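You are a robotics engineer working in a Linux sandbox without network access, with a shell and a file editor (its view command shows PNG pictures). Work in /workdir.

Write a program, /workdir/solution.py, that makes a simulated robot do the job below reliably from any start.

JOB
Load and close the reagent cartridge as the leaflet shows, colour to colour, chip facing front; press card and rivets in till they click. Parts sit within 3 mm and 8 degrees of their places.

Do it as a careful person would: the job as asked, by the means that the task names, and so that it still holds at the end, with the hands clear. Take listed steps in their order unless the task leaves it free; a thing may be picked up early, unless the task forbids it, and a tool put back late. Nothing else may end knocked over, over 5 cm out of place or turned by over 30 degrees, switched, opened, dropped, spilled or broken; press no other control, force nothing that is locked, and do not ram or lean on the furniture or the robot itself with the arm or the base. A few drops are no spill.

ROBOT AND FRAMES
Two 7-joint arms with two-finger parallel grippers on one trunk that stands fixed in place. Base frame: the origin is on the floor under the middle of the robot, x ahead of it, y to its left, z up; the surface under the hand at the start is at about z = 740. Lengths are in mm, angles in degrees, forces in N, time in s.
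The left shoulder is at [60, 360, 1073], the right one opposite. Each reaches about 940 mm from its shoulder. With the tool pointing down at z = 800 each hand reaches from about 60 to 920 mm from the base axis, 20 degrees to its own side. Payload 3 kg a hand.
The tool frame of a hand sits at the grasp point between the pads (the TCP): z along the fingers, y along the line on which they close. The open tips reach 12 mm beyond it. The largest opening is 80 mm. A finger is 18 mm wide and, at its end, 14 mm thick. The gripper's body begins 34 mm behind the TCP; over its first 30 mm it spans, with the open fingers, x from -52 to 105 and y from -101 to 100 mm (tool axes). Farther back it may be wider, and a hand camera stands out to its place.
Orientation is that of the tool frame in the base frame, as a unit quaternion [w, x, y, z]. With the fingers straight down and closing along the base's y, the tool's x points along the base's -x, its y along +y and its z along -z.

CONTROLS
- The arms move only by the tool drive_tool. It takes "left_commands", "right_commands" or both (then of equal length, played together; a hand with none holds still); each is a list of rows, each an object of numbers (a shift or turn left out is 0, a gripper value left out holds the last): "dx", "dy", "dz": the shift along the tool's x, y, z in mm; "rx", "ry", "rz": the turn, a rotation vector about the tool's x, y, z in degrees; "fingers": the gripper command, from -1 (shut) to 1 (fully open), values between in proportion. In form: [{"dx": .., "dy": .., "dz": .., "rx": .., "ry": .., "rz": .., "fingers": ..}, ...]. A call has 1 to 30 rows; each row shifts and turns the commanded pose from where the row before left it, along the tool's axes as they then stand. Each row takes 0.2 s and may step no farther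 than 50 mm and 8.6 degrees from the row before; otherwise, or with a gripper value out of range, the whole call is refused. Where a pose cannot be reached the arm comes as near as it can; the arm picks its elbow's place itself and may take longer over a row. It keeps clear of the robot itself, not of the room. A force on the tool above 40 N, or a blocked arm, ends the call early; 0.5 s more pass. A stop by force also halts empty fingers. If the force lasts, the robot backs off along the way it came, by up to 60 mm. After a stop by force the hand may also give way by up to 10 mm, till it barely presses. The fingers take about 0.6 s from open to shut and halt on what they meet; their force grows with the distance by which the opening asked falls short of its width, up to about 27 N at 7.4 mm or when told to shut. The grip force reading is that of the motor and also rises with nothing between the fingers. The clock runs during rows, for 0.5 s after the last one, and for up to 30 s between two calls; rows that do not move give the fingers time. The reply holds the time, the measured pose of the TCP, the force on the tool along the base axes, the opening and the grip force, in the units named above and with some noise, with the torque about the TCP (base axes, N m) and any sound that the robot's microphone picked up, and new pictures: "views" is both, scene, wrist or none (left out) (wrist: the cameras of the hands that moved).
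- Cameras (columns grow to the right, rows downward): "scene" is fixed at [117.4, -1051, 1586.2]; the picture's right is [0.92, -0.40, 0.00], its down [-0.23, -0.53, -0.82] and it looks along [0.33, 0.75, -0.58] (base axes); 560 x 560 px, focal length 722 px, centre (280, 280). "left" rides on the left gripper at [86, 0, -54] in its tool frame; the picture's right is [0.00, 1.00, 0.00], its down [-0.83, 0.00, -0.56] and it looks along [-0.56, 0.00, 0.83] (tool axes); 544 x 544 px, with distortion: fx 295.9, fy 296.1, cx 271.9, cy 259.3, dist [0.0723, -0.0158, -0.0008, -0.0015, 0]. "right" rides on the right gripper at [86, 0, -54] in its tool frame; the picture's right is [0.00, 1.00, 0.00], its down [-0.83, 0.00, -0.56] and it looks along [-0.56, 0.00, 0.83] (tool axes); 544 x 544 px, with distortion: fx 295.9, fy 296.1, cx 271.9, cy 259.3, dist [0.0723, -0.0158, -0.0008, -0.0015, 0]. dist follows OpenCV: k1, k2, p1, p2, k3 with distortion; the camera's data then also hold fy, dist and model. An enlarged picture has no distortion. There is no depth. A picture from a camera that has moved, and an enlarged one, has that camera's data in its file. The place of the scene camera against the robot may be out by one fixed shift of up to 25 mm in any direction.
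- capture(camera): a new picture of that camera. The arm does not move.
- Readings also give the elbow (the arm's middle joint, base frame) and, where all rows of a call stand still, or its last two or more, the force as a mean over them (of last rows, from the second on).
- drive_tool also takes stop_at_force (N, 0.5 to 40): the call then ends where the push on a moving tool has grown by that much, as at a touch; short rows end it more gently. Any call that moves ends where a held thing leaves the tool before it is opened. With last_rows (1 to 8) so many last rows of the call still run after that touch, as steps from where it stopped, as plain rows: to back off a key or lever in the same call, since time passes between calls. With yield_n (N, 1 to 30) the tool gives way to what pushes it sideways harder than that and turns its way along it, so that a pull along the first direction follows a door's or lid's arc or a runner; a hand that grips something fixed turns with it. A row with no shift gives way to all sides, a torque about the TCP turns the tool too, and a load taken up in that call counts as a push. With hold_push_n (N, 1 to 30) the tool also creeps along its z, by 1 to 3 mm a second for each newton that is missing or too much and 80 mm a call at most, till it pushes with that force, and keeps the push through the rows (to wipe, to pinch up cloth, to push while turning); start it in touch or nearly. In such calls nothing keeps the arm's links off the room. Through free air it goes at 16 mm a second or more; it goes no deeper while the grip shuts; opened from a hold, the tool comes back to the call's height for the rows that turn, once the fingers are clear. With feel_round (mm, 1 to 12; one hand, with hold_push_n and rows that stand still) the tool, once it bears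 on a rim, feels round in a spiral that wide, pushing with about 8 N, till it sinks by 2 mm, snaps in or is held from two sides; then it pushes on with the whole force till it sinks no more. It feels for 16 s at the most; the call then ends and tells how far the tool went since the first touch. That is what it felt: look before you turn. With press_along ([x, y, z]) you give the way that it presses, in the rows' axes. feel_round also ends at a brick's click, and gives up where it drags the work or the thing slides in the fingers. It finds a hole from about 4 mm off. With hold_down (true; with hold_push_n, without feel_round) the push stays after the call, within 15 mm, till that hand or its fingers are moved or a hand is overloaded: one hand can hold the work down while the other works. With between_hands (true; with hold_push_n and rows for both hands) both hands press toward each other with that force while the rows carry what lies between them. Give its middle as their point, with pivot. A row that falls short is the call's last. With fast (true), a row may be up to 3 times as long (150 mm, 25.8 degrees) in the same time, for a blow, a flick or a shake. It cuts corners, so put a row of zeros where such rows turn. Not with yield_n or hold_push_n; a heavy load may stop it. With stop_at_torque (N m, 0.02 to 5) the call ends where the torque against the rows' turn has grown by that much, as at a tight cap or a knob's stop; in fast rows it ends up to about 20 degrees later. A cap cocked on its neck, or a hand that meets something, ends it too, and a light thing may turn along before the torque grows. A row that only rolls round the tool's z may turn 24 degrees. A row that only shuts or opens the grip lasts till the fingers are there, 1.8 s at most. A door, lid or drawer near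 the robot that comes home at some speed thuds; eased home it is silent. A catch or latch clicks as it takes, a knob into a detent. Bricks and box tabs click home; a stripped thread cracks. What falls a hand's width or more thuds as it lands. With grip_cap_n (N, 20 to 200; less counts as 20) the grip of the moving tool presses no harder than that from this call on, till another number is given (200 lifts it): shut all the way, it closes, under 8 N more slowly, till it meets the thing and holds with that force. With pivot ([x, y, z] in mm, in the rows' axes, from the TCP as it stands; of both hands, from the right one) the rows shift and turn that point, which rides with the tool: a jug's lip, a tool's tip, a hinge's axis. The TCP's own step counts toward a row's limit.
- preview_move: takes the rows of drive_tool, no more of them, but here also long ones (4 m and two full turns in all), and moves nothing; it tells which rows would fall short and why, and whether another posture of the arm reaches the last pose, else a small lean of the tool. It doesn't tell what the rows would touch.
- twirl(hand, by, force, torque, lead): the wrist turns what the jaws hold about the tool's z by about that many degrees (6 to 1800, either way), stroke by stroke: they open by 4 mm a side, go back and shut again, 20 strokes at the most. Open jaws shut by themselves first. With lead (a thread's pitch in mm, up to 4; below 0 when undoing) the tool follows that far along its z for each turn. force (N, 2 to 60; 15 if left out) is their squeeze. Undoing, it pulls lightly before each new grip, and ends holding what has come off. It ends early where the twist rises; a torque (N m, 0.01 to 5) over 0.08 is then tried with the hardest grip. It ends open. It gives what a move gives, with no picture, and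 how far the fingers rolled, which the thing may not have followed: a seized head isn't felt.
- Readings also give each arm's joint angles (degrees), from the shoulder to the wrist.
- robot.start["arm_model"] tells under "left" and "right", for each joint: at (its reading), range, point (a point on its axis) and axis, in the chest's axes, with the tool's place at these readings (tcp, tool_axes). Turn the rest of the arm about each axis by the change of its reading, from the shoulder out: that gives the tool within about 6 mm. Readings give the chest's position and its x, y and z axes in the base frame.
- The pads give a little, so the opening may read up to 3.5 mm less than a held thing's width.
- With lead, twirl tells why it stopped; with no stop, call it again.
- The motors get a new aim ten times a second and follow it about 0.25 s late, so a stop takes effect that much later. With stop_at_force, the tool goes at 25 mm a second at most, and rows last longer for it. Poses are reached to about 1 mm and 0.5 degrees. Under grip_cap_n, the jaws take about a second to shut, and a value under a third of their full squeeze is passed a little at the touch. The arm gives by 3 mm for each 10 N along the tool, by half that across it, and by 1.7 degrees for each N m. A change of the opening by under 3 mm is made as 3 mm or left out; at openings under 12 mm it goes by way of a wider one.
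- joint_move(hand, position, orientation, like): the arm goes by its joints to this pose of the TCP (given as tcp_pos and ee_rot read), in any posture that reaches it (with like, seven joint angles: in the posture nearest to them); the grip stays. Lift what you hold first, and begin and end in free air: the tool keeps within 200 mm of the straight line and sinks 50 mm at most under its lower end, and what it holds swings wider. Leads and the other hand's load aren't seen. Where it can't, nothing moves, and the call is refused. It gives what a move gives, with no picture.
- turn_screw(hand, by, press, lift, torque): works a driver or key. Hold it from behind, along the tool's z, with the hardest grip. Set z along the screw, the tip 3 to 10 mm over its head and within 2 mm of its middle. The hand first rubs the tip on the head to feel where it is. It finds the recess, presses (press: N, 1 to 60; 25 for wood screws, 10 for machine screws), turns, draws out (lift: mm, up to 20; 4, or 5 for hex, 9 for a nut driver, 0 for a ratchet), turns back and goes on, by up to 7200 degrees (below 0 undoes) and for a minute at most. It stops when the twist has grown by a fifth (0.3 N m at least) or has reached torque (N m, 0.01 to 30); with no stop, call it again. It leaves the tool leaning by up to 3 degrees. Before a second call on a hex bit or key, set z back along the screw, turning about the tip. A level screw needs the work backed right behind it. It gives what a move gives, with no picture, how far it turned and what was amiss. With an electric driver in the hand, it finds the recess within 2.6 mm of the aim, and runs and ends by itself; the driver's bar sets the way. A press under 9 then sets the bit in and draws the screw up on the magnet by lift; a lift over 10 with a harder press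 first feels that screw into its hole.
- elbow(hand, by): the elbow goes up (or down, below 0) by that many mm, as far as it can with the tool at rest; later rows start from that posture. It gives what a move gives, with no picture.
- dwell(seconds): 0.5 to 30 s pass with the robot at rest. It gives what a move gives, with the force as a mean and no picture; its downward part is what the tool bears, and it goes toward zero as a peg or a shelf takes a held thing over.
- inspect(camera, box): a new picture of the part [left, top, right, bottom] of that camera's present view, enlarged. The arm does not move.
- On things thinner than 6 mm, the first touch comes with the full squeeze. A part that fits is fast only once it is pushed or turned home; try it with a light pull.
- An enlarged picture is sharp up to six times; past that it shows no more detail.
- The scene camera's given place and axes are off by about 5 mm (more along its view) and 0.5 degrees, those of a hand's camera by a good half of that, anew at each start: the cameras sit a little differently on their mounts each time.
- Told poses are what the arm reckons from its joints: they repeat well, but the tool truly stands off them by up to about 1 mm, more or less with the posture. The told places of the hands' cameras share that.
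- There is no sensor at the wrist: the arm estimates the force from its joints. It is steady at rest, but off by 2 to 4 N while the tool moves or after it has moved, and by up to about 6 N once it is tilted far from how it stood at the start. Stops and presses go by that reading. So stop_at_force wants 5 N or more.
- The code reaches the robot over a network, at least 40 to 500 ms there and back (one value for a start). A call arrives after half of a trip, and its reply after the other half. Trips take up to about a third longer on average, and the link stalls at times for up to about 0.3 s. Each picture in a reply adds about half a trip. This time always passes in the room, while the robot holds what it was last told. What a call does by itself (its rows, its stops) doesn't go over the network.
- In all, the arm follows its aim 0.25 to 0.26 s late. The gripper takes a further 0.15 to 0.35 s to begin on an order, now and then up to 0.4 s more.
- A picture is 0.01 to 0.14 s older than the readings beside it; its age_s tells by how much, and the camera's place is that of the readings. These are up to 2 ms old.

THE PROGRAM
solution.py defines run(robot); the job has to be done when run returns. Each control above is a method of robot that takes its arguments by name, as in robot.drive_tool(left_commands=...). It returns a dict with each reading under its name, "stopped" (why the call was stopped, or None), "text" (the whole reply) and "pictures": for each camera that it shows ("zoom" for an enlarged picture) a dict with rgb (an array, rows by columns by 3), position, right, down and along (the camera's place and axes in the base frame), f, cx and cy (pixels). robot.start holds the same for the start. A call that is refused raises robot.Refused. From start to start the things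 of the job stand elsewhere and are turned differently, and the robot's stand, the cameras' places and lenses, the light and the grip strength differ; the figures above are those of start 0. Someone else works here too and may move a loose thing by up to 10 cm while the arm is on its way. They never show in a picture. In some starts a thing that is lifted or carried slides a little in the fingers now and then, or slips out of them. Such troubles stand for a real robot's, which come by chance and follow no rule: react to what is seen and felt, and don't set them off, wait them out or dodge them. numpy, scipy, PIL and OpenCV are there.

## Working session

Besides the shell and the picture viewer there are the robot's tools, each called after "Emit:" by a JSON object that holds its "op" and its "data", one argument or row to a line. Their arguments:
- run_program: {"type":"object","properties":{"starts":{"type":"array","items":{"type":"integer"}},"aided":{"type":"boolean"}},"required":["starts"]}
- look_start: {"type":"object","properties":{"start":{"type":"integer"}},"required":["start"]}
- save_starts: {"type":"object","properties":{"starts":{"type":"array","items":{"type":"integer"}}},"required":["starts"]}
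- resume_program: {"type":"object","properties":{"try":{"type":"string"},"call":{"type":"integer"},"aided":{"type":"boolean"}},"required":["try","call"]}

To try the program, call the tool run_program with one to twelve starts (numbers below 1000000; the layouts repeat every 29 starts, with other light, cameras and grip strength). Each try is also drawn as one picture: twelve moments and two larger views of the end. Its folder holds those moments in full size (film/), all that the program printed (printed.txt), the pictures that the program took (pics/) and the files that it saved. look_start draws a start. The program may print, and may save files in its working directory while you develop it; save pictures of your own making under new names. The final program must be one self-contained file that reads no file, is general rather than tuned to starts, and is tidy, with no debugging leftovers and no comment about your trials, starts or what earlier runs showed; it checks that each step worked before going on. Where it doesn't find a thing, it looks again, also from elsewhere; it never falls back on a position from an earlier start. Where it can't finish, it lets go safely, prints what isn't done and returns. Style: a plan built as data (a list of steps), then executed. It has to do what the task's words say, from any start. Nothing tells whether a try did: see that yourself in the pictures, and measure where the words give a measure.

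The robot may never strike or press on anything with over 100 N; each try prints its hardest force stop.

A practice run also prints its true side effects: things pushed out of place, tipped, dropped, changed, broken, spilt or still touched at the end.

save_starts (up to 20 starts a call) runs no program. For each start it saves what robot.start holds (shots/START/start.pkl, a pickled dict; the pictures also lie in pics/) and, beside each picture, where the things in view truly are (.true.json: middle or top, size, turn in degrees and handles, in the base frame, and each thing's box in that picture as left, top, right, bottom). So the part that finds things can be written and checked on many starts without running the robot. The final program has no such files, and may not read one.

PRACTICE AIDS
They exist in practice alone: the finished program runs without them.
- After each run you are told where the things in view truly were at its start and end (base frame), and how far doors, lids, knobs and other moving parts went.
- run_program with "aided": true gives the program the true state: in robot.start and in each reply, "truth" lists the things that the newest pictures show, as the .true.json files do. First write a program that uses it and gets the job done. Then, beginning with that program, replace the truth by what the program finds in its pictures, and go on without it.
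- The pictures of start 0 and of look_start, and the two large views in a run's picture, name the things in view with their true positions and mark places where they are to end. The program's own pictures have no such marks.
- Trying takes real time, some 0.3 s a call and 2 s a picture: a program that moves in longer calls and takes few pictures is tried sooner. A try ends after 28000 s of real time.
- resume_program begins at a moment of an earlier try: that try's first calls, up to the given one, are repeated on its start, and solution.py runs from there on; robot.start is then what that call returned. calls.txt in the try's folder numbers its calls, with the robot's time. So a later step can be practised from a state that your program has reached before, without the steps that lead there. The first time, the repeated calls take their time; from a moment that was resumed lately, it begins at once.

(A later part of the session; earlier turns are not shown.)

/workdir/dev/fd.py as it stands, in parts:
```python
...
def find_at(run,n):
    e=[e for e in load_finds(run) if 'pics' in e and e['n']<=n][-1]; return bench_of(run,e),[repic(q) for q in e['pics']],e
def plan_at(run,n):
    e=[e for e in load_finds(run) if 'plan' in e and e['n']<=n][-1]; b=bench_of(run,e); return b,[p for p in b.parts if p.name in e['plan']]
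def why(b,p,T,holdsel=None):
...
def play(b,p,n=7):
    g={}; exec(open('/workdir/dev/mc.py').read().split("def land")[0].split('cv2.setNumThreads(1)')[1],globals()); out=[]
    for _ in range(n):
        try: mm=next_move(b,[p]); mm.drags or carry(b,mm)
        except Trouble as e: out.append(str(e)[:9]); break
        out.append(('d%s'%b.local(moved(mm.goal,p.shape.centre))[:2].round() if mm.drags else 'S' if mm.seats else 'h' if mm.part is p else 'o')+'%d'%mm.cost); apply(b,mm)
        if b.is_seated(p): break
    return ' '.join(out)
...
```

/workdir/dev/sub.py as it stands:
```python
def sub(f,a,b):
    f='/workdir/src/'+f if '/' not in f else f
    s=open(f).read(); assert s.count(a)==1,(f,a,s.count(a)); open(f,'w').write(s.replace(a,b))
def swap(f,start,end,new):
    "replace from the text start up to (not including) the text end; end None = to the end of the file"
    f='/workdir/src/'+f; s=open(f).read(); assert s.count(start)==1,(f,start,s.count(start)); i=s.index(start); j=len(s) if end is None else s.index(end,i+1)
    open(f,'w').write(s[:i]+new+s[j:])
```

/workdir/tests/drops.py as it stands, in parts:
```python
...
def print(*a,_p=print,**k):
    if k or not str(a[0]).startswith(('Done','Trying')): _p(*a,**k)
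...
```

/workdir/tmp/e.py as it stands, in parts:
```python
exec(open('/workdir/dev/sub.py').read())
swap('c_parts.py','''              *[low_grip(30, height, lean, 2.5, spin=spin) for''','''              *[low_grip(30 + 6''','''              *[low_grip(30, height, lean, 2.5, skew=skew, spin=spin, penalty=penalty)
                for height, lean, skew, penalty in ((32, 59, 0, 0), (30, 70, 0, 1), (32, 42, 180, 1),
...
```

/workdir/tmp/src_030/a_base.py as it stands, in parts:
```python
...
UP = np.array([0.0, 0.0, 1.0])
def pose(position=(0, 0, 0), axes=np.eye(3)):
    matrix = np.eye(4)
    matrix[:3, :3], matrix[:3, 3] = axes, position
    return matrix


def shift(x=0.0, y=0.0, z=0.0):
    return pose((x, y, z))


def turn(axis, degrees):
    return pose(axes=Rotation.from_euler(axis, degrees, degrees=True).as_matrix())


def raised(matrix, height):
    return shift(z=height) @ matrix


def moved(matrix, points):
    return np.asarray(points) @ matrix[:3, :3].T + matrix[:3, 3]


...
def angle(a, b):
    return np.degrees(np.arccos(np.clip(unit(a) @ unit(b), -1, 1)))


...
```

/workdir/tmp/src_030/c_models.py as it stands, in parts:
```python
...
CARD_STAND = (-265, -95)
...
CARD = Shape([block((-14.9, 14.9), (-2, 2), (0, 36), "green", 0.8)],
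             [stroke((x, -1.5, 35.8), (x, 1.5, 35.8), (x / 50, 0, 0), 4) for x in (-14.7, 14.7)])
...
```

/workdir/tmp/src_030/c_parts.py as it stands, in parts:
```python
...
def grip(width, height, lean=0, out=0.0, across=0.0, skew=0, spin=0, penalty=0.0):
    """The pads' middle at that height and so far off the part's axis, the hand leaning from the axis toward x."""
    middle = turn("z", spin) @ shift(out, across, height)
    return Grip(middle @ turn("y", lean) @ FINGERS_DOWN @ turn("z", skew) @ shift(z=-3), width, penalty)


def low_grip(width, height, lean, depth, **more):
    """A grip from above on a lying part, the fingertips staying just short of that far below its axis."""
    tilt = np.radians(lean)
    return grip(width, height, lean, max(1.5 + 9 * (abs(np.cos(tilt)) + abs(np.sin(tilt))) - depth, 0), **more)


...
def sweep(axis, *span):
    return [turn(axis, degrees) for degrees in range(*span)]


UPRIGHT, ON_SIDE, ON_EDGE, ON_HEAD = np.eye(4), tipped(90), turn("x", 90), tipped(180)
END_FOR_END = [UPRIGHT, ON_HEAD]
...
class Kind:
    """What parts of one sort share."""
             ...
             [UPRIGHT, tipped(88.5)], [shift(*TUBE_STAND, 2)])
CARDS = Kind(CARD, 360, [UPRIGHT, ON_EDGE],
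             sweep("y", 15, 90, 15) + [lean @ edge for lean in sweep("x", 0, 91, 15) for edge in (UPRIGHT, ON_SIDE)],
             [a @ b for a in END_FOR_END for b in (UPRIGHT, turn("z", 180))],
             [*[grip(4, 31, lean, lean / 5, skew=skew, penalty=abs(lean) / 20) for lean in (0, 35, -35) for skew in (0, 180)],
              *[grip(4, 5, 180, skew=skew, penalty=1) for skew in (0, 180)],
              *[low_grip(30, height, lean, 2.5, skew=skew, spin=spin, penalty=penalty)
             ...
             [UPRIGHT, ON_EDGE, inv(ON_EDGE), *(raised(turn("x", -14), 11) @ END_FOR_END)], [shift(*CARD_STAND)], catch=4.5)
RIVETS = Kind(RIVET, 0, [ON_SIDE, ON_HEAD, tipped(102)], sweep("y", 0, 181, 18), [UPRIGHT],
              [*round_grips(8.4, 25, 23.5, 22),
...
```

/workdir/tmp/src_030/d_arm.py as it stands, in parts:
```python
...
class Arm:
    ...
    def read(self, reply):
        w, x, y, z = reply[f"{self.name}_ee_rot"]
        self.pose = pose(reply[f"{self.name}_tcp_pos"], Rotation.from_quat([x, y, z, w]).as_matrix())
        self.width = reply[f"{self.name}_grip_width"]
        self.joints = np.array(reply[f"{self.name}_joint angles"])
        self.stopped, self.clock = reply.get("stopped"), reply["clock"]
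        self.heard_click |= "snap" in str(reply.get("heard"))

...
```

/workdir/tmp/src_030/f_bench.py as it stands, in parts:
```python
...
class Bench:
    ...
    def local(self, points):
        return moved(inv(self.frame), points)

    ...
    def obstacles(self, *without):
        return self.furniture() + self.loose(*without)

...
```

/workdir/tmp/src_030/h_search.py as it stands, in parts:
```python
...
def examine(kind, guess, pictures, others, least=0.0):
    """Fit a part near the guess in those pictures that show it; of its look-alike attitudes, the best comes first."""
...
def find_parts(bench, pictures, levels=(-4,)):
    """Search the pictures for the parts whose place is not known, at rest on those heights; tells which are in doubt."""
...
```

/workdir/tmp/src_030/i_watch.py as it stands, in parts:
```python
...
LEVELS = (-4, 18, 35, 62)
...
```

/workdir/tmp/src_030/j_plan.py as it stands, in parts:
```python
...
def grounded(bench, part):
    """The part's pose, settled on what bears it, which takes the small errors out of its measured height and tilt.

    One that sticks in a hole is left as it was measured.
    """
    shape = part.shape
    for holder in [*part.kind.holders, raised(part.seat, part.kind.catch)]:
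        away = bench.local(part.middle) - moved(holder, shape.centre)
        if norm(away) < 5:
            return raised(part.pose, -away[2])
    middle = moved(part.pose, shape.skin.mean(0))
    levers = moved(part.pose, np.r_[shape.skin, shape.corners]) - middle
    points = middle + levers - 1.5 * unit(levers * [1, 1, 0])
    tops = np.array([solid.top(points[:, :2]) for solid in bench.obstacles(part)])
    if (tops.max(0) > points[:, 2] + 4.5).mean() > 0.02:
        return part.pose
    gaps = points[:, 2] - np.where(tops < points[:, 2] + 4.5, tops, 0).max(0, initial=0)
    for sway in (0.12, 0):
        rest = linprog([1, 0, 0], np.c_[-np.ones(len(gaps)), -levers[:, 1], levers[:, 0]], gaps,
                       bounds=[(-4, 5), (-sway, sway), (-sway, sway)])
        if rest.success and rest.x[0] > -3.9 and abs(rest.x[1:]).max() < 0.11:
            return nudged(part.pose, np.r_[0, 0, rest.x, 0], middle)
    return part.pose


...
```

```bash
cd /workdir && export OMP_NUM_THREADS=1 OPENBLAS_NUM_THREADS=1 && cat > tmp/q.py <<'E'
exec(open('/workdir/dev/lib.py').read())
for n in (557,608,693):
    b,ps=plan_at('030_start61',n); p=b.parts[11]; T=grounded(b,p); print(n,b.local(T[:3,3]),T[:3,:3].T@b.frame[:3,:3])
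    why(b,p,T,range(8,20)); why(b,p,T,range(20,40))
E
python3 tmp/q.py; W=150 dev/tr.sh 030_start48 404 640 | grep -v "fit " | head -60; sed -n 1,87p src/c_models.py
```

```text
557 [-40.95 -78.33   1.97] [[ 1.   -0.01 -0.  ]
 [ 0.    0.13 -0.99]
 [ 0.01  0.99  0.13]]
g9 -11.6@[ 12 -27 53] ; g11 -10.9@[ 12 -27 53] ; g13 -18.1@[-60 12 18] ; g15 -18.0@[-26 14 54] ; g17 -12.0@[  0 -142  1] ; g19 -1.5@[  0 -142  1] 
g21 -3.3@[-121 -40  30] ; g23 -6.3@[-26 14 54] ; g25 -3.3@[-121 -40  30] ; g27 -6.3@[-26 14 54] 
608 [-43.57 -80.41   1.98] [[ 1.    0.02 -0.  ]
 [-0.    0.12 -0.99]
 [-0.02  0.99  0.12]]
g9 -10.3@[-88 -36 55] ; g11 -10.2@[-88 -36 55] ; g13 -19.3@[-60 12 18] ; g15 -18.9@[-60 12 18] ; g17 -10.1@[  0 -142  1] ; g19 -0.7@[  0 -142  1] 
g21 -0.4@[-121 -40  62] ; g23 -7.2@[-26 14 54] ; g25 -0.4@[-121 -40  62] ; g27 -7.2@[-26 14 54] 
693 [-41.39 -82.85   1.97] [[ 1.   -0.01 -0.  ]
 [ 0.    0.12 -0.99]
 [ 0.01  0.99  0.12]]
g9 -10.6@[ 12 -27 53] ; g11 -11.3@[ 12 -27 53] ; g13 -20.1@[-60 12 18] ; g15 -19.7@[-60 12 18] ; g17 -7.9@[ 0 -72 -4] ; g19 -0.2@[  0 -142  1] 
g21 -0.7@[-121 -40  62] ; g23 -7.8@[-26 14 54] ; g25 -0.7@[-121 -40  62] ; g27 -7.8@[-26 14 54] 
 404 DROP chip card 11/17 [-42 -37 94]
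 404 aim TROUBLE a move was stopped: the held thing left the tool
 410 find_parts 2 pics; [(chip card, [-31 -67 -5.] t1.2)] doubt [chip card]
 414 sure [(28, 0.63), (21, 0.65), (20, 0.65), (17, 0.63)]
 414 MOVE library tube left c1.9 grip 0 tilt 0 0 from [-279 40 0.1] t0.0 SEAT
 423 DROP library tube 11/19 [-100 -63 80]
 423 aim TROUBLE a move was stopped: the held thing left the tool
 429 find_parts 2 pics; [(library tube, [-136 -69 -0.1] t0.0)] doubt []
 429 MOVE library tube right c1.9 grip 0 tilt 0 0 from [-136 -69 0.2] t0.0 SEAT
 440 grip tube [0.6 0.2 0.5] [-0.5 0.4 0.] q 0.69
 442 lower True err [-0.7 -0.2 1.7] w 12
 446 DRAG chip card right c37 [-29 -66 -5.9] t0.3 [-13 -66 -5.9] t0.3
 450 . [drag] {} [-30 -66 41] F [-0.3, -2.3, 2.2] w 0.0 touch
 458 find_parts 2 pics; [(chip card, [-15 -67 -6.] t0.6), (cover, [-28 -169 0.3] t0.1)] doubt [chip card]
 462 sure [(23, 0.56), (14, 0.56), (14, 0.56), (2, 0.56)]
 462 DRAG chip card right c50 [-13 -68 31] t179 [2.2 -68 31] t179
 466 . [drag] {} [-15 -65 42] F [0.7, -1.4, 1.0] w 0.0 touch
 474 find_parts 2 pics; [(chip card, [0.3 -66 -5.3] t1.7)] doubt [chip card]
 478 sure [(18, 0.56), (15, 0.57), (14, 0.56), (-1, 0.56)]
 478 MOVE chip card right c16 grip 7 tilt 0 14 from [0.5 -67 36] t180 to [178 -175 46] t166
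 483 . [pick] {} [0.3 -66 46] F [-0.1, -2.7, 0.7] w 9.9 touch
 483 pick TROUBLE the fingers met something on their way to the chip card
 483 pick TROUBLE the fingers met something on their way to the chip card
 488 find_parts 2 pics; [(chip card, [-0.2 -66 30] t179)] doubt [chip card]
 492 sure [(33, 0.6), (22, 0.62), (20, 0.64), (19, 0.64)]
 492 DRAG chip card right c59 [0.6 -66 30] t179 [16 -66 30] t179
 496 . [drag] {} [0.2 -66 41] F [1.2, -2.8, 2.4] w 0.0 touch
 504 find_parts 2 pics; [(chip card, [14 -68 -5.7] t0.6)] doubt [chip card]
 508 sure [(14, 0.55), (13, 0.55), (13, 0.54), (-1, 0.54)]
 508 MOVE chip card left c12 grip 17 tilt 59 31 from [15 -69 36] t180 to [169 -165 2.] t90
 517 pick TROUBLE the fingers are 0 mm apart where the chip card should be between them
 517 pick TROUBLE the fingers are 0 mm apart where the chip card should be between them
 523 find_parts 2 pics; [(chip card, [10 -69 -6.8] t0.8)] doubt [chip card]
 527 sure [(25, 0.65), (25, 0.65), (20, 0.64), (20, 0.64)]
 527 DRAG chip card left c67 [9.7 -68 29] t179 [25 -68 29] t179
 531 . [drag] {} [10 -68 42] F [3.8, -0.8, 0.7] w 0.0 touch
 539 find_parts 2 pics; [(chip card, [24 -67 -6.9] t1.2)] doubt [chip card]
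 543 sure [(23, 0.65), (23, 0.63), (19, 0.64), (19, 0.63)]
 543 DRAG chip card left c75 [23 -66 29] t179 [39 -66 29] t179
 548 . [drag] {} [24 -66 42] F [2.0, 1.8, -0.5] w 0.0 touch
 556 find_parts 2 pics; [(chip card, [39 -66 29] t179)] doubt [chip card]
 560 sure [(25, 0.65), (24, 0.63), (19, 0.63), (19, 0.63)]
 560 DRAG chip card left c83 [38 -66 29] t179 [54 -66 29] t179
 564 . [drag] {} [39 -65 42] F [2.5, -0.1, -2.3] w 0.0 touch
 572 find_parts 2 pics; [(chip card, [54 -65 -6.1] t0.5)] doubt [chip card]
 576 sure [(25, 0.65), (24, 0.64), (21, 0.65), (20, 0.65)]
 576 DRAG chip card left c91 [54 -65 29] t179 [69 -71 29] t179
 580 . [drag] {} [53 -65 42] F [3.0, 0.2, -2.2] w 0.0 touch
 588 find_parts 2 pics; [(chip card, [89 -80 1.] t90)] doubt [chip card]
 592 sure [(58, 0.92), (58, 0.91), (3, 0.92), (2, 0.92)]
 592 MOVE chip card left c27 grip 26 tilt 0 0 from [54 -85 2.2] t90 to [162 -182 2.] t90
 601 grip card [0.6 0. 0.7] [-0.1 0.4 0.] q 0.77
 603 lower True err [0.1 0.1 0.6] w 35
 609 find_parts 2 pics; [(chip card, [162 -183 0.4] t91)] doubt [chip card]
 613 sure [(66, 0.92), (66, 0.92), (10, 0.92), (9, 0.92)]
 613 MOVE chip card right c15 grip 8 tilt 31 73 from [161 -182 2.1] t90 to [181 -176 11] t14
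 625 grip card [-0.3 0. -0.] [0. 0.9 0.] q 0.83
 627 lower True err [0.2 -0.4 0.2] w 29
 631 unwind right [135 56 -94 161 -76 14 -28] [46 -5 -6 161 -101 66 -26]
 635 find_parts 2 pics; [(chip card, [180 -181 0.6] t90)] doubt []


# ---------------------------------------------------------------- what there is
# Bench axes: from the middle of the cartridge's underside to the right, to the back and up.

TABLE_HEIGHT = 740.0
MAT_THICKNESS = 8.0
WELL_TOP = 35.2
POST_TOP = 64.3
WELLS = {colour: (12 + 28 * column, row)
         for row, colours in ((27, "red orange yellow green"), (-27, "blue purple pink brown"))
         for column, colour in enumerate(colours.split())}
BAYS = {"teal": (-94, 14), "black": (-60, 14), "cream": (-26, 14)}
SOCKET = (-88, -36)
SLOT = (-42, -38)
POSTS = {"front left": (-121, -40), "back left": (-121, 40), "front right": (121, -28), "back right": (121, 28)}
VIAL_HOLES = [(182 + 42 * column, row) for row in (-96, -54) for column in range(4)]
RIVET_HOLES = [(-185 - 40 * column, -170) for column in range(4)]
TUBE_STAND = (-180, -95)
CARD_STAND = (-265, -95)
RING_COLOURS = {"red": (215, 75, 70), "orange": (230, 140, 80), "yellow": (225, 200, 80), "green": (80, 190, 110),
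                "blue": (80, 135, 215), "purple": (155, 110, 210), "pink": (230, 140, 180), "brown": (160, 110, 70)}

BORES = Shape([], [ring(*post, POST_TOP, 3.25) for post in POSTS.values()])
CARTRIDGE = Shape(
    [block((-130, 130), (-50, 50), (0, 4)),
     block((-4, 112), (-47, 47), (0, 35)),
     block((-111, -9), (-22, 45), (0, 35)),
     block((-60, -24), (-43, -33), (0, 32.5)),
     turned([(9, 0), (9, 35)], None, *SOCKET),
     *[turned([(7.5, 0), (7.5, 60)], None, *post) for post in POSTS.values()],
     *[turned([(5.2, 60), (5.2, POST_TOP)], None, *post) for post in POSTS.values()]],
    [*[ring(*well, WELL_TOP, 13) for well in WELLS.values()],
     *BORES.marks, ring(*SOCKET, 35, 5.8, hole=True)])

TABLE = block((-900, 900), (-275, 450), (-40, -MAT_THICKNESS))
MAT = block((-340, 340), (-224, 80), (-MAT_THICKNESS, 0))
PARTITION = block((-900, 900), (420, 450), (0, 450))
FIXTURES = Shape(
    [block((160, 330), (-118, -32), (0, 20)),
     block((-326, -164), (-191, -149), (0, 17)),
     block((-194, -166), (-109, -81), (0, 16)),
     block((-284, -246), (-101, -89), (0, 10)),
     *[block((u - 16, u + 16), (v - 16, v + 16), (0, 8)) for u in (-121, 121) for v in (-41, 41)],
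     block((-620, -400), (130, 330), (-8, 40))],
    [*[ring(*hole, 20, 8.3, hole=True) for hole in VIAL_HOLES],
     *[ring(*hole, 17, 3.25, hole=True) for hole in RIVET_HOLES]])

LEAFLET = Shape([block((-211.5, 211.5), (0, 3), (0, 303), "light").at(turn("x", -30))], spacing=8)

VIAL = Shape([turned([(6, 0), (8, 3), (8, 42)], "light"), turned([(9, 42), (9, 54), (8, 55)], "vivid")],
             [ring(0, 0, 55, 4.5)])
TANK = Shape([block((-14, 14), (-28, 28), (0, 43), "light", 1.5), block((-14, 14), (-28, 28), (43, 55), "any", 1.5)],
             [ring(0, 0, 55, 8)], spacing=3)
TUBE = Shape([turned([(4, 0), (5.5, 2.5), (5.5, 34.5)], "any"), turned([(6.6, 34.5), (6.6, 44), (6, 45)], "light")],
             [ring(0, 0, 45, 3.3)], spacing=1.5)
CARD = Shape([block((-14.9, 14.9), (-2, 2), (0, 36), "green", 0.8)],
             [stroke((x, -1.5, 35.8), (x, 1.5, 35.8), (x / 50, 0, 0), 4) for x in (-14.7, 14.7)])
CHIP_AND_PADS = [*itertools.product((-3, 0, 3), [-2], (25.5, 27.5, 29.5)), *[(x, -2, 14.5) for x in range(-10, 11, 5)]]
RIVET = Shape([turned([(1.8, 0), (3, 3), (3, 13)], "dark"), turned([(8.4, 13), (8.4, 23), (7, 25)], "dark")],
              [ring(0, 0, 25, 7)], spacing=1.2)
COVER = Shape([block((-130, 130), (-50, 50), (0, 4), "light"), block((-7.5, 44.5), (-7, 7), (4, 24))],
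              [*[ring(*well, 4, 6.5, hole=True) for well in WELLS.values()],
               *[ring(*bay, 4, 11, hole=True) for bay in BAYS.values()],
               *[ring(*post, 4, 5.8, hole=True) for post in POSTS.values()],
               ring(*SOCKET, 4, 5, hole=True)], spacing=6)

# The hand, in tool axes. A finger is given from its pad's face outward.
FINGER = [block((-9, 9), (0, 14), (-6, 12)), block((-9, 9), (8, 18), (-12, -6)),
          block((-10, 10), (8, 22), (-18, -12)), block((-11, 11), (4, 25), (-34, -18))]
PALM = [block((-18, 18), (-101, 101), (-50, -34)), block((-26, 26), (-101, 101), (-110, -50)),
        block((-52, -26), (-16, 16), (-82, -45)), block((26, 87), (-13, 13), (-100, -70)),
        block((-12, 14), (-13, 13), (-30, 0)).at(shift(85, 0, -57) @ turn("y", -34)),
        turned([(46, -295), (46, -110)]), block((-30, 30), (-100, 100), (-165, -110))]
PAD = Shape([], [stroke((8.8, 9.3, -3), (8.8, 9.3, 8), (1, 0, 0), 12),
                 stroke((8.8, 2, -5.65), (8.8, 8, -5.65), (1, 0, 0)),
                 stroke((-6, 8.2, -5.65), (6, 8.2, -5.65), (0, 0, -1), 12),
                 stroke((-8.8, 2, -5.65), (-8.8, 7, -5.65), (0, 0, -1))])


def finger_poses(opening):
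    return [np.diag([1.0, side, 1, 1]) @ shift(y=opening / 2) for side in (1, -1)]


def fingers(tool, opening):
    """The parts of the hand that its own camera sees."""
    return [solid.at(tool @ matrix) for matrix in finger_poses(opening) for solid in FINGER] + [PALM[0].at(tool)]
```

```bash
cd /workdir; cat src/h_search.py src/i_watch.py
```

```text
# ---------------------------------------------------------------- finding the parts

def doubled_slopes(tones):
    """The slopes of a colour picture as complex numbers, squared so that rising and falling edges are alike."""
    across, down = (cv2.Sobel(tones, cv2.CV_32F, *order, scale=1 / 8) for order in ((1, 0), (0, 1)))
    return ((across + 1j * down) ** 2).sum(2)


@cache
def sketch(shape, *sight):
    """A sparse outline of the shape as it looks from about that direction."""
    return shape.outline(np.eye(4), shape.centre + 260 * unit(np.array(sight)), 1.8 * shape.spacing)[:2]


def footprint(picture, height):
    """The corner and the size of the level patch at that height which the picture covers."""
    rays = np.c_[(np.array([[0, 0], [0, 1], [1, 0], [1, 1]]) * picture.size - picture.middle) / picture.f, np.ones(4)]
    rays = rays @ picture.camera[:3, :3].T
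    rays[:, 2] = np.minimum(rays[:, 2], -0.55 * norm(rays, axis=1))
    level = turn("z", heading(picture.camera[:3, 0]))
    corners = moved(inv(level), picture.eye + rays * (height - picture.eye[2]) / rays[:, 2:])
    return level @ pose(corners.min(0)), np.ptp(corners, axis=0)[:2].astype(int)


class EdgeMap:
    """A picture laid on a level patch, in cells of a millimetre: how clear an edge is in each of eight directions."""

    def __init__(self, picture, plane, size):
        self.picture, self.plane, self.size = picture, plane, size
        self.eye = moved(inv(plane), picture.eye)
        x, y = (np.arange(2 * side) / 2 - 0.25 for side in self.size)
        points = moved(self.plane, np.stack(np.meshgrid(x, y, [0.0]), -1)[:, :, 0])
        tones = sample(picture.tones, picture.project(points)[0])
        fine, soft = (doubled_slopes(cv2.GaussianBlur(tones, (0, 0), blur)) for blur in (0.6, 2.5))
        sharp = np.maximum(abs(fine) ** 0.5 - abs(soft) ** 0.5, 0)
        strength = sharp ** 2 / (sharp ** 2 + (0.6 + picture.grain) ** 2)
        self.shown = picture.shows(points)[::2, ::2]
        layers = []
        for direction in np.arange(8) * np.pi / 4:
            layer = (strength * ((1 + np.cos(np.angle(fine) - direction)) / 2) ** 6).astype("f4")
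            layer = cv2.blur(cv2.dilate(layer, np.ones((5, 5))), (3, 3))[::2, ::2]
            layers.append(np.pad(np.where(self.shown, layer, 0.25), 1, constant_values=0.25))
        self.layers = (255 * np.array(layers)).astype("u1")

    def scores(self, layers, shape, attitude, xs, ys):
        """How well the shape's outline meets edges with the shape at each place of a small grid."""
        middle = np.array([xs.mean(), ys.mean(), 0])
        eye = self.eye
        sight = np.rint(7 * unit(eye - middle - moved(attitude, shape.centre)) @ attitude[:3, :3])
        points, normals = sketch(shape, *sight.tolist())
        points, normals = moved(attitude, points) + middle, normals @ attitude[:3, :3].T
        stretch = (eye[2] / (eye[2] - points[:, 2]))[:, None]
        columns, rows = (
            np.rint(eye[axis] + (points[:, [axis]] + places - middle[axis] - eye[axis]) * stretch + 1).astype("i4")
            .clip(0, self.size[axis] + 1) for axis, places in enumerate((xs, ys)))
        layer = np.rint(heading(normals.T) / 22.5).astype("i4") % 8
        rows = (layer[:, None] * layers.shape[1] + rows) * layers.shape[2]
        return layers.ravel().take(rows[:, :, None] + columns[:, None]).sum(0, dtype="i4") / (255 * len(points))


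def peaks(maps, shape, attitudes, step):
    """The places where maps of one patch together show the shape in one of the attitudes: (score, pose), best first."""
    layers = [np.array([cv2.dilate(layer, np.ones((step - 1, step - 1))) for layer in edges.layers]) for edges in maps]
    xs, ys = (np.arange(0, side, step) for side in maps[0].size)
    best, which = np.zeros((len(ys), len(xs)), "f4"), np.zeros((len(ys), len(xs)), int)
    for top, left in itertools.product(range(0, len(ys), 40), range(0, len(xs), 40)):
        tile = rows, columns = slice(top, top + 40), slice(left, left + 40)
        if any(edges.shown[::step, ::step][tile].any() for edges in maps):
            scores = sum(np.array([edges.scores(own, shape, attitude, xs[columns], ys[rows]) for attitude in attitudes], "f4")
                         for edges, own in zip(maps, layers)) / len(maps)
            best[tile], which[tile] = scores.max(0), scores.argmax(0)
    places = np.argwhere((best >= cv2.dilate(best, np.ones((7, 7)))) & (best > 0.36))
    return best_first((float(best[row, column]), maps[0].plane @ shift(xs[column], ys[row]) @ attitudes[which[row, column]])
                      for row, column in places)


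def best_first(scored):
    return sorted(scored, key=lambda pair: -pair[0])


def resting(shape, attitude):
    """The pose of the shape in that attitude, on the plane z = 0 and with its middle over the origin."""
    middle = moved(attitude, shape.centre)
    return shift(-middle[0], -middle[1], -moved(attitude, shape.corners)[:, 2].min()) @ attitude


def headings(kind, attitude):
    """The part at rest in that attitude, turned in steps through all headings that look different."""
    lean = norm(attitude[:2, 2])
    span = 360 if lean > 0.01 else kind.symmetry
    count = max(1, round(span * kind.shape.radius * (1 if kind.symmetry else lean) / (110 * kind.step)))
    return [turn("z", span * index / count) @ resting(kind.shape, attitude) for index in range(count)]


def paints(shape, matrix, pictures, others):
    """For each painted solid, its colour just inside its outline; None where no picture shows it."""
    seen = [[] for _ in shape.solids]
    for picture in pictures:
        points, normals, owners = picture.outline(shape, matrix, others)
        for index, colours in enumerate(seen):
            inner = (points - 1.8 * normals)[owners == index]
            if len(inner) > 3:
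                colours.extend(sample(picture.rgb, picture.project(inner)[0][None])[0])
    return [np.median(colours, axis=0) if colours else None for colours in seen]


def painted_right(shape, colours):
    tests = {"light": lambda colour: colour.mean() > 55 and norm(chroma(colour)) < 0.65,
             "dark": lambda colour: colour.mean() < 105 and np.ptp(colour) < 28,
             "green": lambda colour: 10 < colour[1] - colour[0] < 4 * (colour[1] - colour[2] - 2),
             "vivid": lambda colour: norm(chroma(colour)) > 0.6}
    return all(tests[solid.paint](colour) for solid, colour in zip(shape.solids, colours)
               if solid.paint in tests and colour is not None)


def vial_tint(matrix, pictures, others):
    """The cap's colour as a share of that of the white body beside it, which has the same light; None if unseen."""
    sides, shares = circle(24), []
    cap, body = moved(matrix, 9 * sides + 48 * UP), moved(matrix, 8 * sides + 35 * UP)
    for picture in pictures:
        seen = (sides @ matrix[:3, :3].T * unit(picture.eye - cap)).sum(1) > 0.3
        seen &= picture.sees(cap, others) & picture.sees(body, others)
        above, below = (sample(picture.rgb, picture.project(points)[0][None])[0] + 15.0 for points in (cap, body))
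        shares.extend((above / below)[seen])
    return np.median(shares, axis=0) if len(shares) > 3 else None


def chip_evidence(matrix, pictures, others):
    """What speaks for the card's being this way round: it is less green where its chip and its pads should show."""
    marked, plain, total = moved(matrix, CHIP_AND_PADS), moved(matrix, [(-10, -2, 27), (10, -2, 27)]), 0.0
    for picture in pictures:
        seen = picture.sees(marked, others) & (unit(marked - picture.eye) @ matrix[:3, 1] > 0.25)
        there, beside = (sample(picture.greens, picture.project(points)[0][None])[0] for points in (marked, plain))
        total += 2 * np.clip(2.5 - 4 * there / max(beside.max(), 4), -1, 1)[seen].sum()
    return total


def colour_gap(part, colour, tint):
    """How unlike a cap is to that of the part, in units of what light and camera do to it. The tint tells more."""
    if colour is None:
        return np.inf
    a, b = (np.log(np.add(rgb, 15)) for rgb in (colour, CAP_COLOURS[part.colour]))
    plain = norm([(a[0] - a[1] - b[0] + b[1]) / 0.1, (a[2] - a[1] - b[2] + b[1]) / 0.2, (a.max() - b.max()) / 0.25])
    return plain if tint is None else min(plain + 2.5, norm(tint - CAP_TINTS[part.colour]) / 0.05)


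def overlap(shape, matrix, solids):
    """The share of the shape that lies well inside any of the solids."""
    core = (shape.skin[::3] - shape.centre) * np.clip(1 - 4 / np.ptp(shape.corners, axis=0), 0, 0.7)
    points = moved(matrix, shape.centre + core)
    inside = np.zeros(len(points), bool)
    for solid in solids:
        if norm(solid.centre - points[0]) < solid.radius + 2 * shape.radius:
            normals, offsets = solid.faces
            inside |= (points @ normals.T - offsets).max(1) < 0
    return inside.mean()


def examine(kind, guess, pictures, others, least=0.0):
    """Fit a part near the guess in those pictures that show it; of its look-alike attitudes, the best comes first."""
    shape = kind.shape
    pictures = [picture for picture in pictures if picture.shows(moved(guess, shape.centre), -shape.radius)]
    first = fit(shape, guess, pictures, spread([5, 5, 4], [4, 4, 8]), others, (3 + kind.step, 3, 1.5, 0.8), slack=0.6)
    if first.quality < least:
        return [first]
    middle = pose(shape.centre)
    fits = [fit(shape, first.pose @ middle @ change @ inv(middle), pictures, spread([3] * 3, [4] * 3), others,
                (3, 1.5, 0.8), slack=0.6) for change in kind.lookalikes]
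    if kind is CARDS:
        for result in fits:
            result.evidence += chip_evidence(result.pose, pictures, others)
    return sorted(fits, key=lambda result: -result.evidence)


def holed_guesses(bench, missing):
    """The poses in which the parts may stand in a rack, or part way in their seats."""
    return ([bench.board @ holder for holder in missing[0].kind.holders]
            + [raised(bench.frame @ part.seat, height)
               for part in missing if part.trace is not None for height in (0, 6, 14, 28)])


def resting_guesses(bench, kind, rest, maps):
    """Poses near which an edge map shows a part in that attitude, on something that can bear it; the best first."""
    shape, solids = kind.shape, bench.obstacles()
    attitudes, found = headings(kind, rest), []
    for edges in maps:
        eye, level = edges.picture.eye, edges.plane[2, 3]
        for score, guess in peaks([edges], shape, attitudes, kind.step)[:20]:
            middle = moved(guess, shape.centre)
            step = bench.floor(middle, solids) - level
            if abs(step) < 10 and painted_right(shape, paints(shape, guess, [edges.picture], [])):
                found.append((score, pose((eye - middle) * step / (eye[2] - middle[2])) @ guess))
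    return [guess for _, guess in best_first(found) if overlap(shape, guess, solids) <= 0.3]


def leaning_guesses(bench, part, pictures):
    """Poses about where the part was lost, at any height and lean, on which the pictures agree; the best first."""
    kind, shape, solids = part.kind, part.shape, bench.obstacles()
    side = 120 * kind.step if kind is not COVERS else 480
    corner = moved(part.trace, shape.centre)[:2] - side / 2
    maps = [EdgeMap(picture, shift(*corner, bench.frame[2, 3] + WELL_TOP), (side, side)) for picture in pictures]
    attitudes = np.array([attitude for lean in kind.leans for attitude in headings(kind, lean)])
    found = [peak for height in range(-6, 67, 3 * kind.step)
             for peak in peaks(maps, shape, raised(attitudes, height - WELL_TOP), kind.step)[:25]]
    return (guess for _, guess in best_first(found) if painted_right(shape, paints(shape, guess, pictures, solids)))


def distinct(shape, sightings):
    """Of sightings that overlap, only the best."""
    chosen = []
    for fits, colours in sorted(sightings, key=lambda sighting: -sighting[0][0].quality):
        if overlap(shape, fits[0].pose, [solid for other, _ in chosen for solid in shape.at(other[0].pose)]) < 0.2:
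            chosen.append((fits, colours))
    return chosen


def sight(bench, missing, pictures, batches):
    """Try batches of guesses till enough things look like the missing parts: for each, its fits and its colours."""
    kind, furniture, loose, sightings = missing[0].kind, bench.furniture(), bench.loose(), []
    shape = kind.shape
    for batch in batches:
        tried = []
        for guess in batch:
            others = loose + [solid for fits, _ in sightings if fits[0].quality > 0.66 for solid in shape.at(fits[0].pose)]
            if overlap(shape, guess, others) > 0.3 or any(np.all(np.less(gap(guess, other), (4, 20))) for other in tried):
                continue
            tried.append(guess)
            fits = examine(kind, guess, pictures, furniture + others, least=0.35)
            best = fits[0]
            if best.quality > 0.5 and best.shown.sum() > 0.6 and (best.shown > 0.15).sum() > 1:
                colours = paints(shape, best.pose, pictures, furniture + others)
                if painted_right(shape, colours) and overlap(shape, best.pose, loose) < 0.2:
                    sightings = distinct(shape, sightings + [(fits, colours)])
            if len(tried) >= 10 + 5 * len(missing):
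                break
        if sum(fits[0].quality > 0.66 for fits, _ in sightings) >= len(missing):
            break
    return sightings


def identify(bench, missing, pictures, batches):
    """Give the missing parts, all of one kind, the poses of what is sighted; tells which of them are in doubt."""
    sightings = sight(bench, missing, pictures, batches)
    costs, doubtful = np.zeros((len(missing), len(sightings))), []
    for column, (fits, colours) in enumerate(sightings):
        tint = vial_tint(fits[0].pose, pictures, bench.obstacles()) if missing[0].kind is VIALS else None
        for row, part in enumerate(missing):
            mismatch = colour_gap(part, colours[1], tint) if part.colour else 0
            if mismatch < 7 and fits[0].quality - 0.03 * mismatch > 0.5:
                costs[row, column] = mismatch ** 2 / 4 - 30 * fits[0].quality
    for row, column in zip(*linear_sum_assignment(costs)):
        if costs[row, column] < 0:
            best, *rivals = sightings[column][0]
            missing[row].pose = best.pose
            if best.quality < 0.6 or rivals and best.evidence - rivals[0].evidence < 25:
                doubtful.append(missing[row])
    return doubtful


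def find_parts(bench, pictures, levels=(-4,)):
    """Search the pictures for the parts whose place is not known, at rest on those heights; tells which are in doubt."""
    maps = [EdgeMap(picture, *footprint(picture, bench.frame[2, 3] + level)) for picture in pictures for level in levels]
    doubtful = []
    for kind in KINDS:
        missing = [part for part in bench.parts if part.kind is kind and part.pose is None]
        if missing:
            batches = (resting_guesses(bench, kind, rest, maps) for rest in kind.rests)
            doubtful += identify(bench, missing, pictures, itertools.chain([holed_guesses(bench, missing)], batches))
    return doubtful


# ---------------------------------------------------------------- keeping track of the parts

SURVEY = np.array([(u, -170) for u in range(-420, 381, 160)] + [(u, 35) for u in range(380, -421, -160)])
AROUND = np.array([(-90, -90), (90, -90), (90, 90), (-90, 90)])
LEVELS = (-4, 18, 35, 62)


def scan(bench, places, rolls=(-55, 55), radius=125, distance=270, **more):
    """Pictures of each place (base axes) from different sides."""
    pictures = []
    for index, place in enumerate(places):
        for roll in rolls[::(-1) ** index]:
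            with suppress(Trouble):
                pictures.append(bench.look(place, radius, roll, distance, **more))
    return pictures


def review(bench, pictures):
    """Count those loose parts as lost that the pictures should show and do not."""
    for part in bench.parts:
        if part.pose is not None and not bench.is_seated(part):
            near = [picture for picture in pictures if picture.shows(part.middle)]
            result = fit(part.shape, part.pose, near, spread([3] * 3, [3] * 3), bench.obstacles(part), slack=0.6)
            if result.shown.sum() > 0.8 and result.quality < 0.4:
                part.lose()


def make_sure(bench, part):
    """Tell by a closer look whether a part is there and which way round; a tie goes to the least turn since it was lost."""
    def merit(result):
        return result.evidence - (gap(result.pose, part.trace)[1] / 15 if part.trace is not None else 0)

    pictures = scan(bench, [part.middle], (-35, 35), part.shape.radius + 15, 200 + part.shape.radius, slant=42)
    best = max(examine(part.kind, part.pose, pictures, bench.obstacles(part)), key=merit)
    if best.shown.sum() > 0.5:
        part.pose = best.pose if best.quality > 0.5 else None


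def sweep_over(bench, places, rolls):
    """Look at the places (bench axes) for all parts that are lost."""
    fresh = scan(bench, [bench.point(u, np.clip(v, -260, 110), 15) for u, v in places], rolls)
    bench.album = bench.album[-10:] + fresh
    review(bench, fresh)
    for part in find_parts(bench, bench.album, LEVELS):
        make_sure(bench, part)


def look_closely(bench, part):
    """Look from all sides at where a part was lost, for it may lean on something or stick in it."""
    pictures = scan(bench, [bench.point(*last_seen(bench, part), WELL_TOP)], (-130, -45, 45, 130), 90 + part.shape.radius)
    if len(pictures) > 1 and identify(bench, [part], pictures, [leaning_guesses(bench, part, pictures)]):
        make_sure(bench, part)


def last_seen(bench, part):
    return bench.local(moved(part.trace, part.shape.centre))[:2]


def search(bench, wanted):
    """Look for the lost ones of the wanted parts: where they were last, round about, then everywhere."""
    bench.album = []
    for part in wanted:
        for places in (np.zeros((1, 2)), AROUND):
            if part.pose is None and part.trace is not None:
                sweep_over(bench, last_seen(bench, part) + places, (-55, 55))
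        if part.pose is None and part.trace is not None:
            look_closely(bench, part)
    for places, rolls in ((SURVEY + (80, 45), (-80, 25)), (SURVEY * (1.3, 1.2), (-20, 85))):
        if any(part.pose is None for part in wanted):
            sweep_over(bench, places, rolls)


def survey(bench):
    """Look over the whole bench."""
    pictures = scan(bench, [bench.point(u, v, 15) for u, v in SURVEY])
    bench.board = fit(FIXTURES, bench.frame, pictures, spread([2, 2, 0.1], [0.02, 0.02, 0.6]), pivot=np.zeros(3)).pose
    leaflet = find_leaflet(bench, bench.album + pictures)
    if leaflet is not None:
        bench.leaflet = leaflet
    for part in find_parts(bench, pictures):
        make_sure(bench, part)
    search(bench, bench.parts)


def spot_check(bench, part, arm, prior):
    """Bring the part's pose up to date by a picture from where the hand is; tells by how much it was out."""
    picture = arm.picture(part.middle, part.shape.radius + 20)
    result = fit(part.shape, part.pose, [picture], prior, bench.obstacles(part), (5, 3, 1.5, 0.8), slack=0.05)
    if result.shown[0] < 0.2:
        return 0.0
    if result.found[0] < 0.42:
        part.lose()
        raise Trouble(f"the {part.name} does not show where it should be")
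    before, part.pose = part.middle, result.pose
    return norm(part.middle - before)


def inspect_seats(bench, parts):
    """Look at the cartridge from three sides and measure it and the parts in it anew."""
    pictures = scan(bench, [bench.point(0, 0, 55)], (-75, 0, 75), 135, 220, arm=bench.hands[0])
    result = fit(CARTRIDGE, bench.frame, pictures, spread([2, 2, 0.5], [0.1, 0.1, 1]), bench.loose(), (2, 1, 0.6))
    if result.quality > 0.5:
        bench.frame = bench.hands[0].frame = result.pose
    for part in parts:
        if part.pose is not None:
            result = fit(part.shape, part.pose, pictures, spread([2, 2, 4], [3] * 3), bench.obstacles(part))
            if result.quality > 0.42:
                part.pose = result.pose
            elif result.shown.sum() > 0.3:
                part.lose()
```

```bash
cd /workdir && export OMP_NUM_THREADS=1 OPENBLAS_NUM_THREADS=1 && python3 - <<'E'
exec(open('/workdir/dev/sub.py').read())
swap('c_parts.py','CARDS = Kind(','RIVETS = Kind(','''CARDS = Kind(CARD, 360, [ON_EDGE, ON_SIDE, UPRIGHT],
             sweep("y", 15, 90, 15) + [lean @ edge for lean in sweep("x", 0, 91, 15) for edge in (UPRIGHT, ON_SIDE)],
             [a @ b for a in sweep("y", 0, 360, 90) for b in (UPRIGHT, turn("z", 180))],
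             [*[grip(4, 31, lean, lean / 5, skew=skew, penalty=abs(lean) / 20)
                for lean in (0, 35, -35) for skew in (0, 180)],
              *[grip(4, 5, 180, skew=skew, penalty=1) for skew in (0, 180)],
              *[low_grip(30, height, lean, 2.5, skew=skew, spin=spin, penalty=penalty)
                for height, lean, skew, penalty in ((32, 59, 0, 0), (30, 70, 0, 1), (32, 42, 180, 1), (35.5, 42, 180, 2),
                                                    (4, 121, 180, 2), (4, 132, 0, 2), (20, 65, 0, 2), (16, 115, 180, 2))
                for spin in (90, -90)],
              *[low_grip(30 + 6 * (skew % 180 > 0), 18, 90, 2.5, skew=skew, spin=spin, penalty=1.5)
                for skew in range(0, 360, 90) for spin in (90, -90)],
              *[grip(4, height, lean, out, skew=skew, spin=spin, penalty=2)
                for height, lean, out in ((33, 48, 12), (28, 65, 11), (18, 90, 11)) for skew in (0, 180) for spin in (0, 180)]],
             [UPRIGHT, ON_EDGE, inv(ON_EDGE), ON_SIDE, inv(ON_SIDE), *(raised(turn("x", -14), 11) @ END_FOR_END)],
             [shift(*CARD_STAND)], catch=4.5)
''')
sub('j_plan.py','''    for sway in (0.12, 0):''','''    for sway in (0.25 if part.kind is CARDS else 0.12, 0):''')
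sub('j_plan.py','abs(rest.x[1:]).max() < 0.11:','abs(rest.x[1:]).max() <= 0.92 * sway:')
E
grep -n "RIVETS = Kind" src/c_parts.py
cat > tmp/q.py <<'E'
exec(open('/workdir/dev/lib.py').read())
for run,ns in (('030_start61',(520,568,581,621)),('030_start48',(410,458,523)),('030_start41',(378,396,408,422))):
  for n in ns:
    t=time.time(); b,pics,e=find_at(run,n); p=b.parts[11]; d=find_parts(b,pics,LEVELS)
    f=examine(CARDS,p.pose,pics,b.obstacles(p)); T=grounded(b,p)
    print(run,n,b.local(p.middle).round(1),(p.pose[:3,2]@b.frame[:3,:3]).round(2),'q%.2f'%f[0].quality,[round(x.evidence) for x in f[:4]],p in d,'->',b.local(moved(T,CARD.centre)).round(1),round(angle(T[:3,2],UP)),play(b,p),'%ds'%(time.time()-t),flush=True)
E
python3 tmp/q.py
```

```text
103:RIVETS = Kind(RIVET, 0, [ON_SIDE, ON_HEAD, tipped(102)], sweep("y", 0, 181, 18), [UPRIGHT],
030_start61 520 [-40.9 -60.3   2.9] [0.   0.99 0.12] q0.85 [106, 51, 48, 15] False -> [-40.9 -60.3   4.4] 82 d[-52. -72.]16 h11 S3 4s
030_start61 568 [-43.  -63.3   3.9] [-0.01  1.   -0.04] q0.72 [99, 43, 43, 23] False -> [-43.  -63.3   4.2] 83 h11 S3 2s
030_start61 581 [-43.  -62.6   2.4] [-0.02  1.   -0.02] q0.72 [93, 39, 38, 26] False -> [-43.  -62.6   4.2] 83 h11 S3 2s
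030_start61 621 [-42.1 -64.3   2.5] [ 0.01  1.   -0.  ] q0.70 [98, 43, 42, 10] False -> [-42.1 -64.3   4.1] 83 h11 S3 2s
030_start48 410 [-32.3 -67.2  14.2] [ 0.99  0.13 -0.  ] q0.71 [34, 33, 30, 30] True -> [-32.3 -67.2  15.1] 90 d[ -32. -139.]33 h7 S0 5s
030_start48 458 [-17.5 -67.4  13.5] [0.99 0.13 0.01] q0.78 [53, 30, 29, 16] True -> [-17.5 -67.4  15.1] 90 d[ -18. -139.]33 h8 S3 6s
030_start48 523 [ 12.7 -68.3  13.8] [0.99 0.13 0.03] q0.76 [58, 35, 30, 27] True -> [ 12.7 -68.3  15.1] 90 d[  13. -116.]16 d[131. -67.]25 h13 S6 7s
030_start41 378 [-106.   -76.8   13.5] [ 0.99 -0.12 -0.02] q0.75 [55, 29, 27, 24] False -> [-106.   -76.8   15. ] 90 d[-173.  -49.]15 h8 S3 5s
030_start41 396 [-96.5 -57.    4.5] [ 0.96 -0.29  0.01] q0.72 [76, 35, 34, 30] False -> [-96.5 -57.    4.5] 89 d[-67. -69.]39 d[-51. -69.]47 d[ -7. -88.]44 d[  8. -82.]38 h10 S3 12s
030_start41 408 [-82.  -61.8   2.7] [ 0.97 -0.25 -0.04] q0.70 [95, 35, 34, 24] False -> [-82.  -61.8   4.3] 92 d[-82. -78.]19 d[-88. -93.]27 d[-72. -93.]30 h12 S3 8s
030_start41 422 [-81.4 -68.    0.8] [ 0.99 -0.13 -0.05] q0.84 [99, 43, 43, 21] False -> [-81.4 -68.    2.1] 90 d[-69. -98.]15 h10 S3 7s
```

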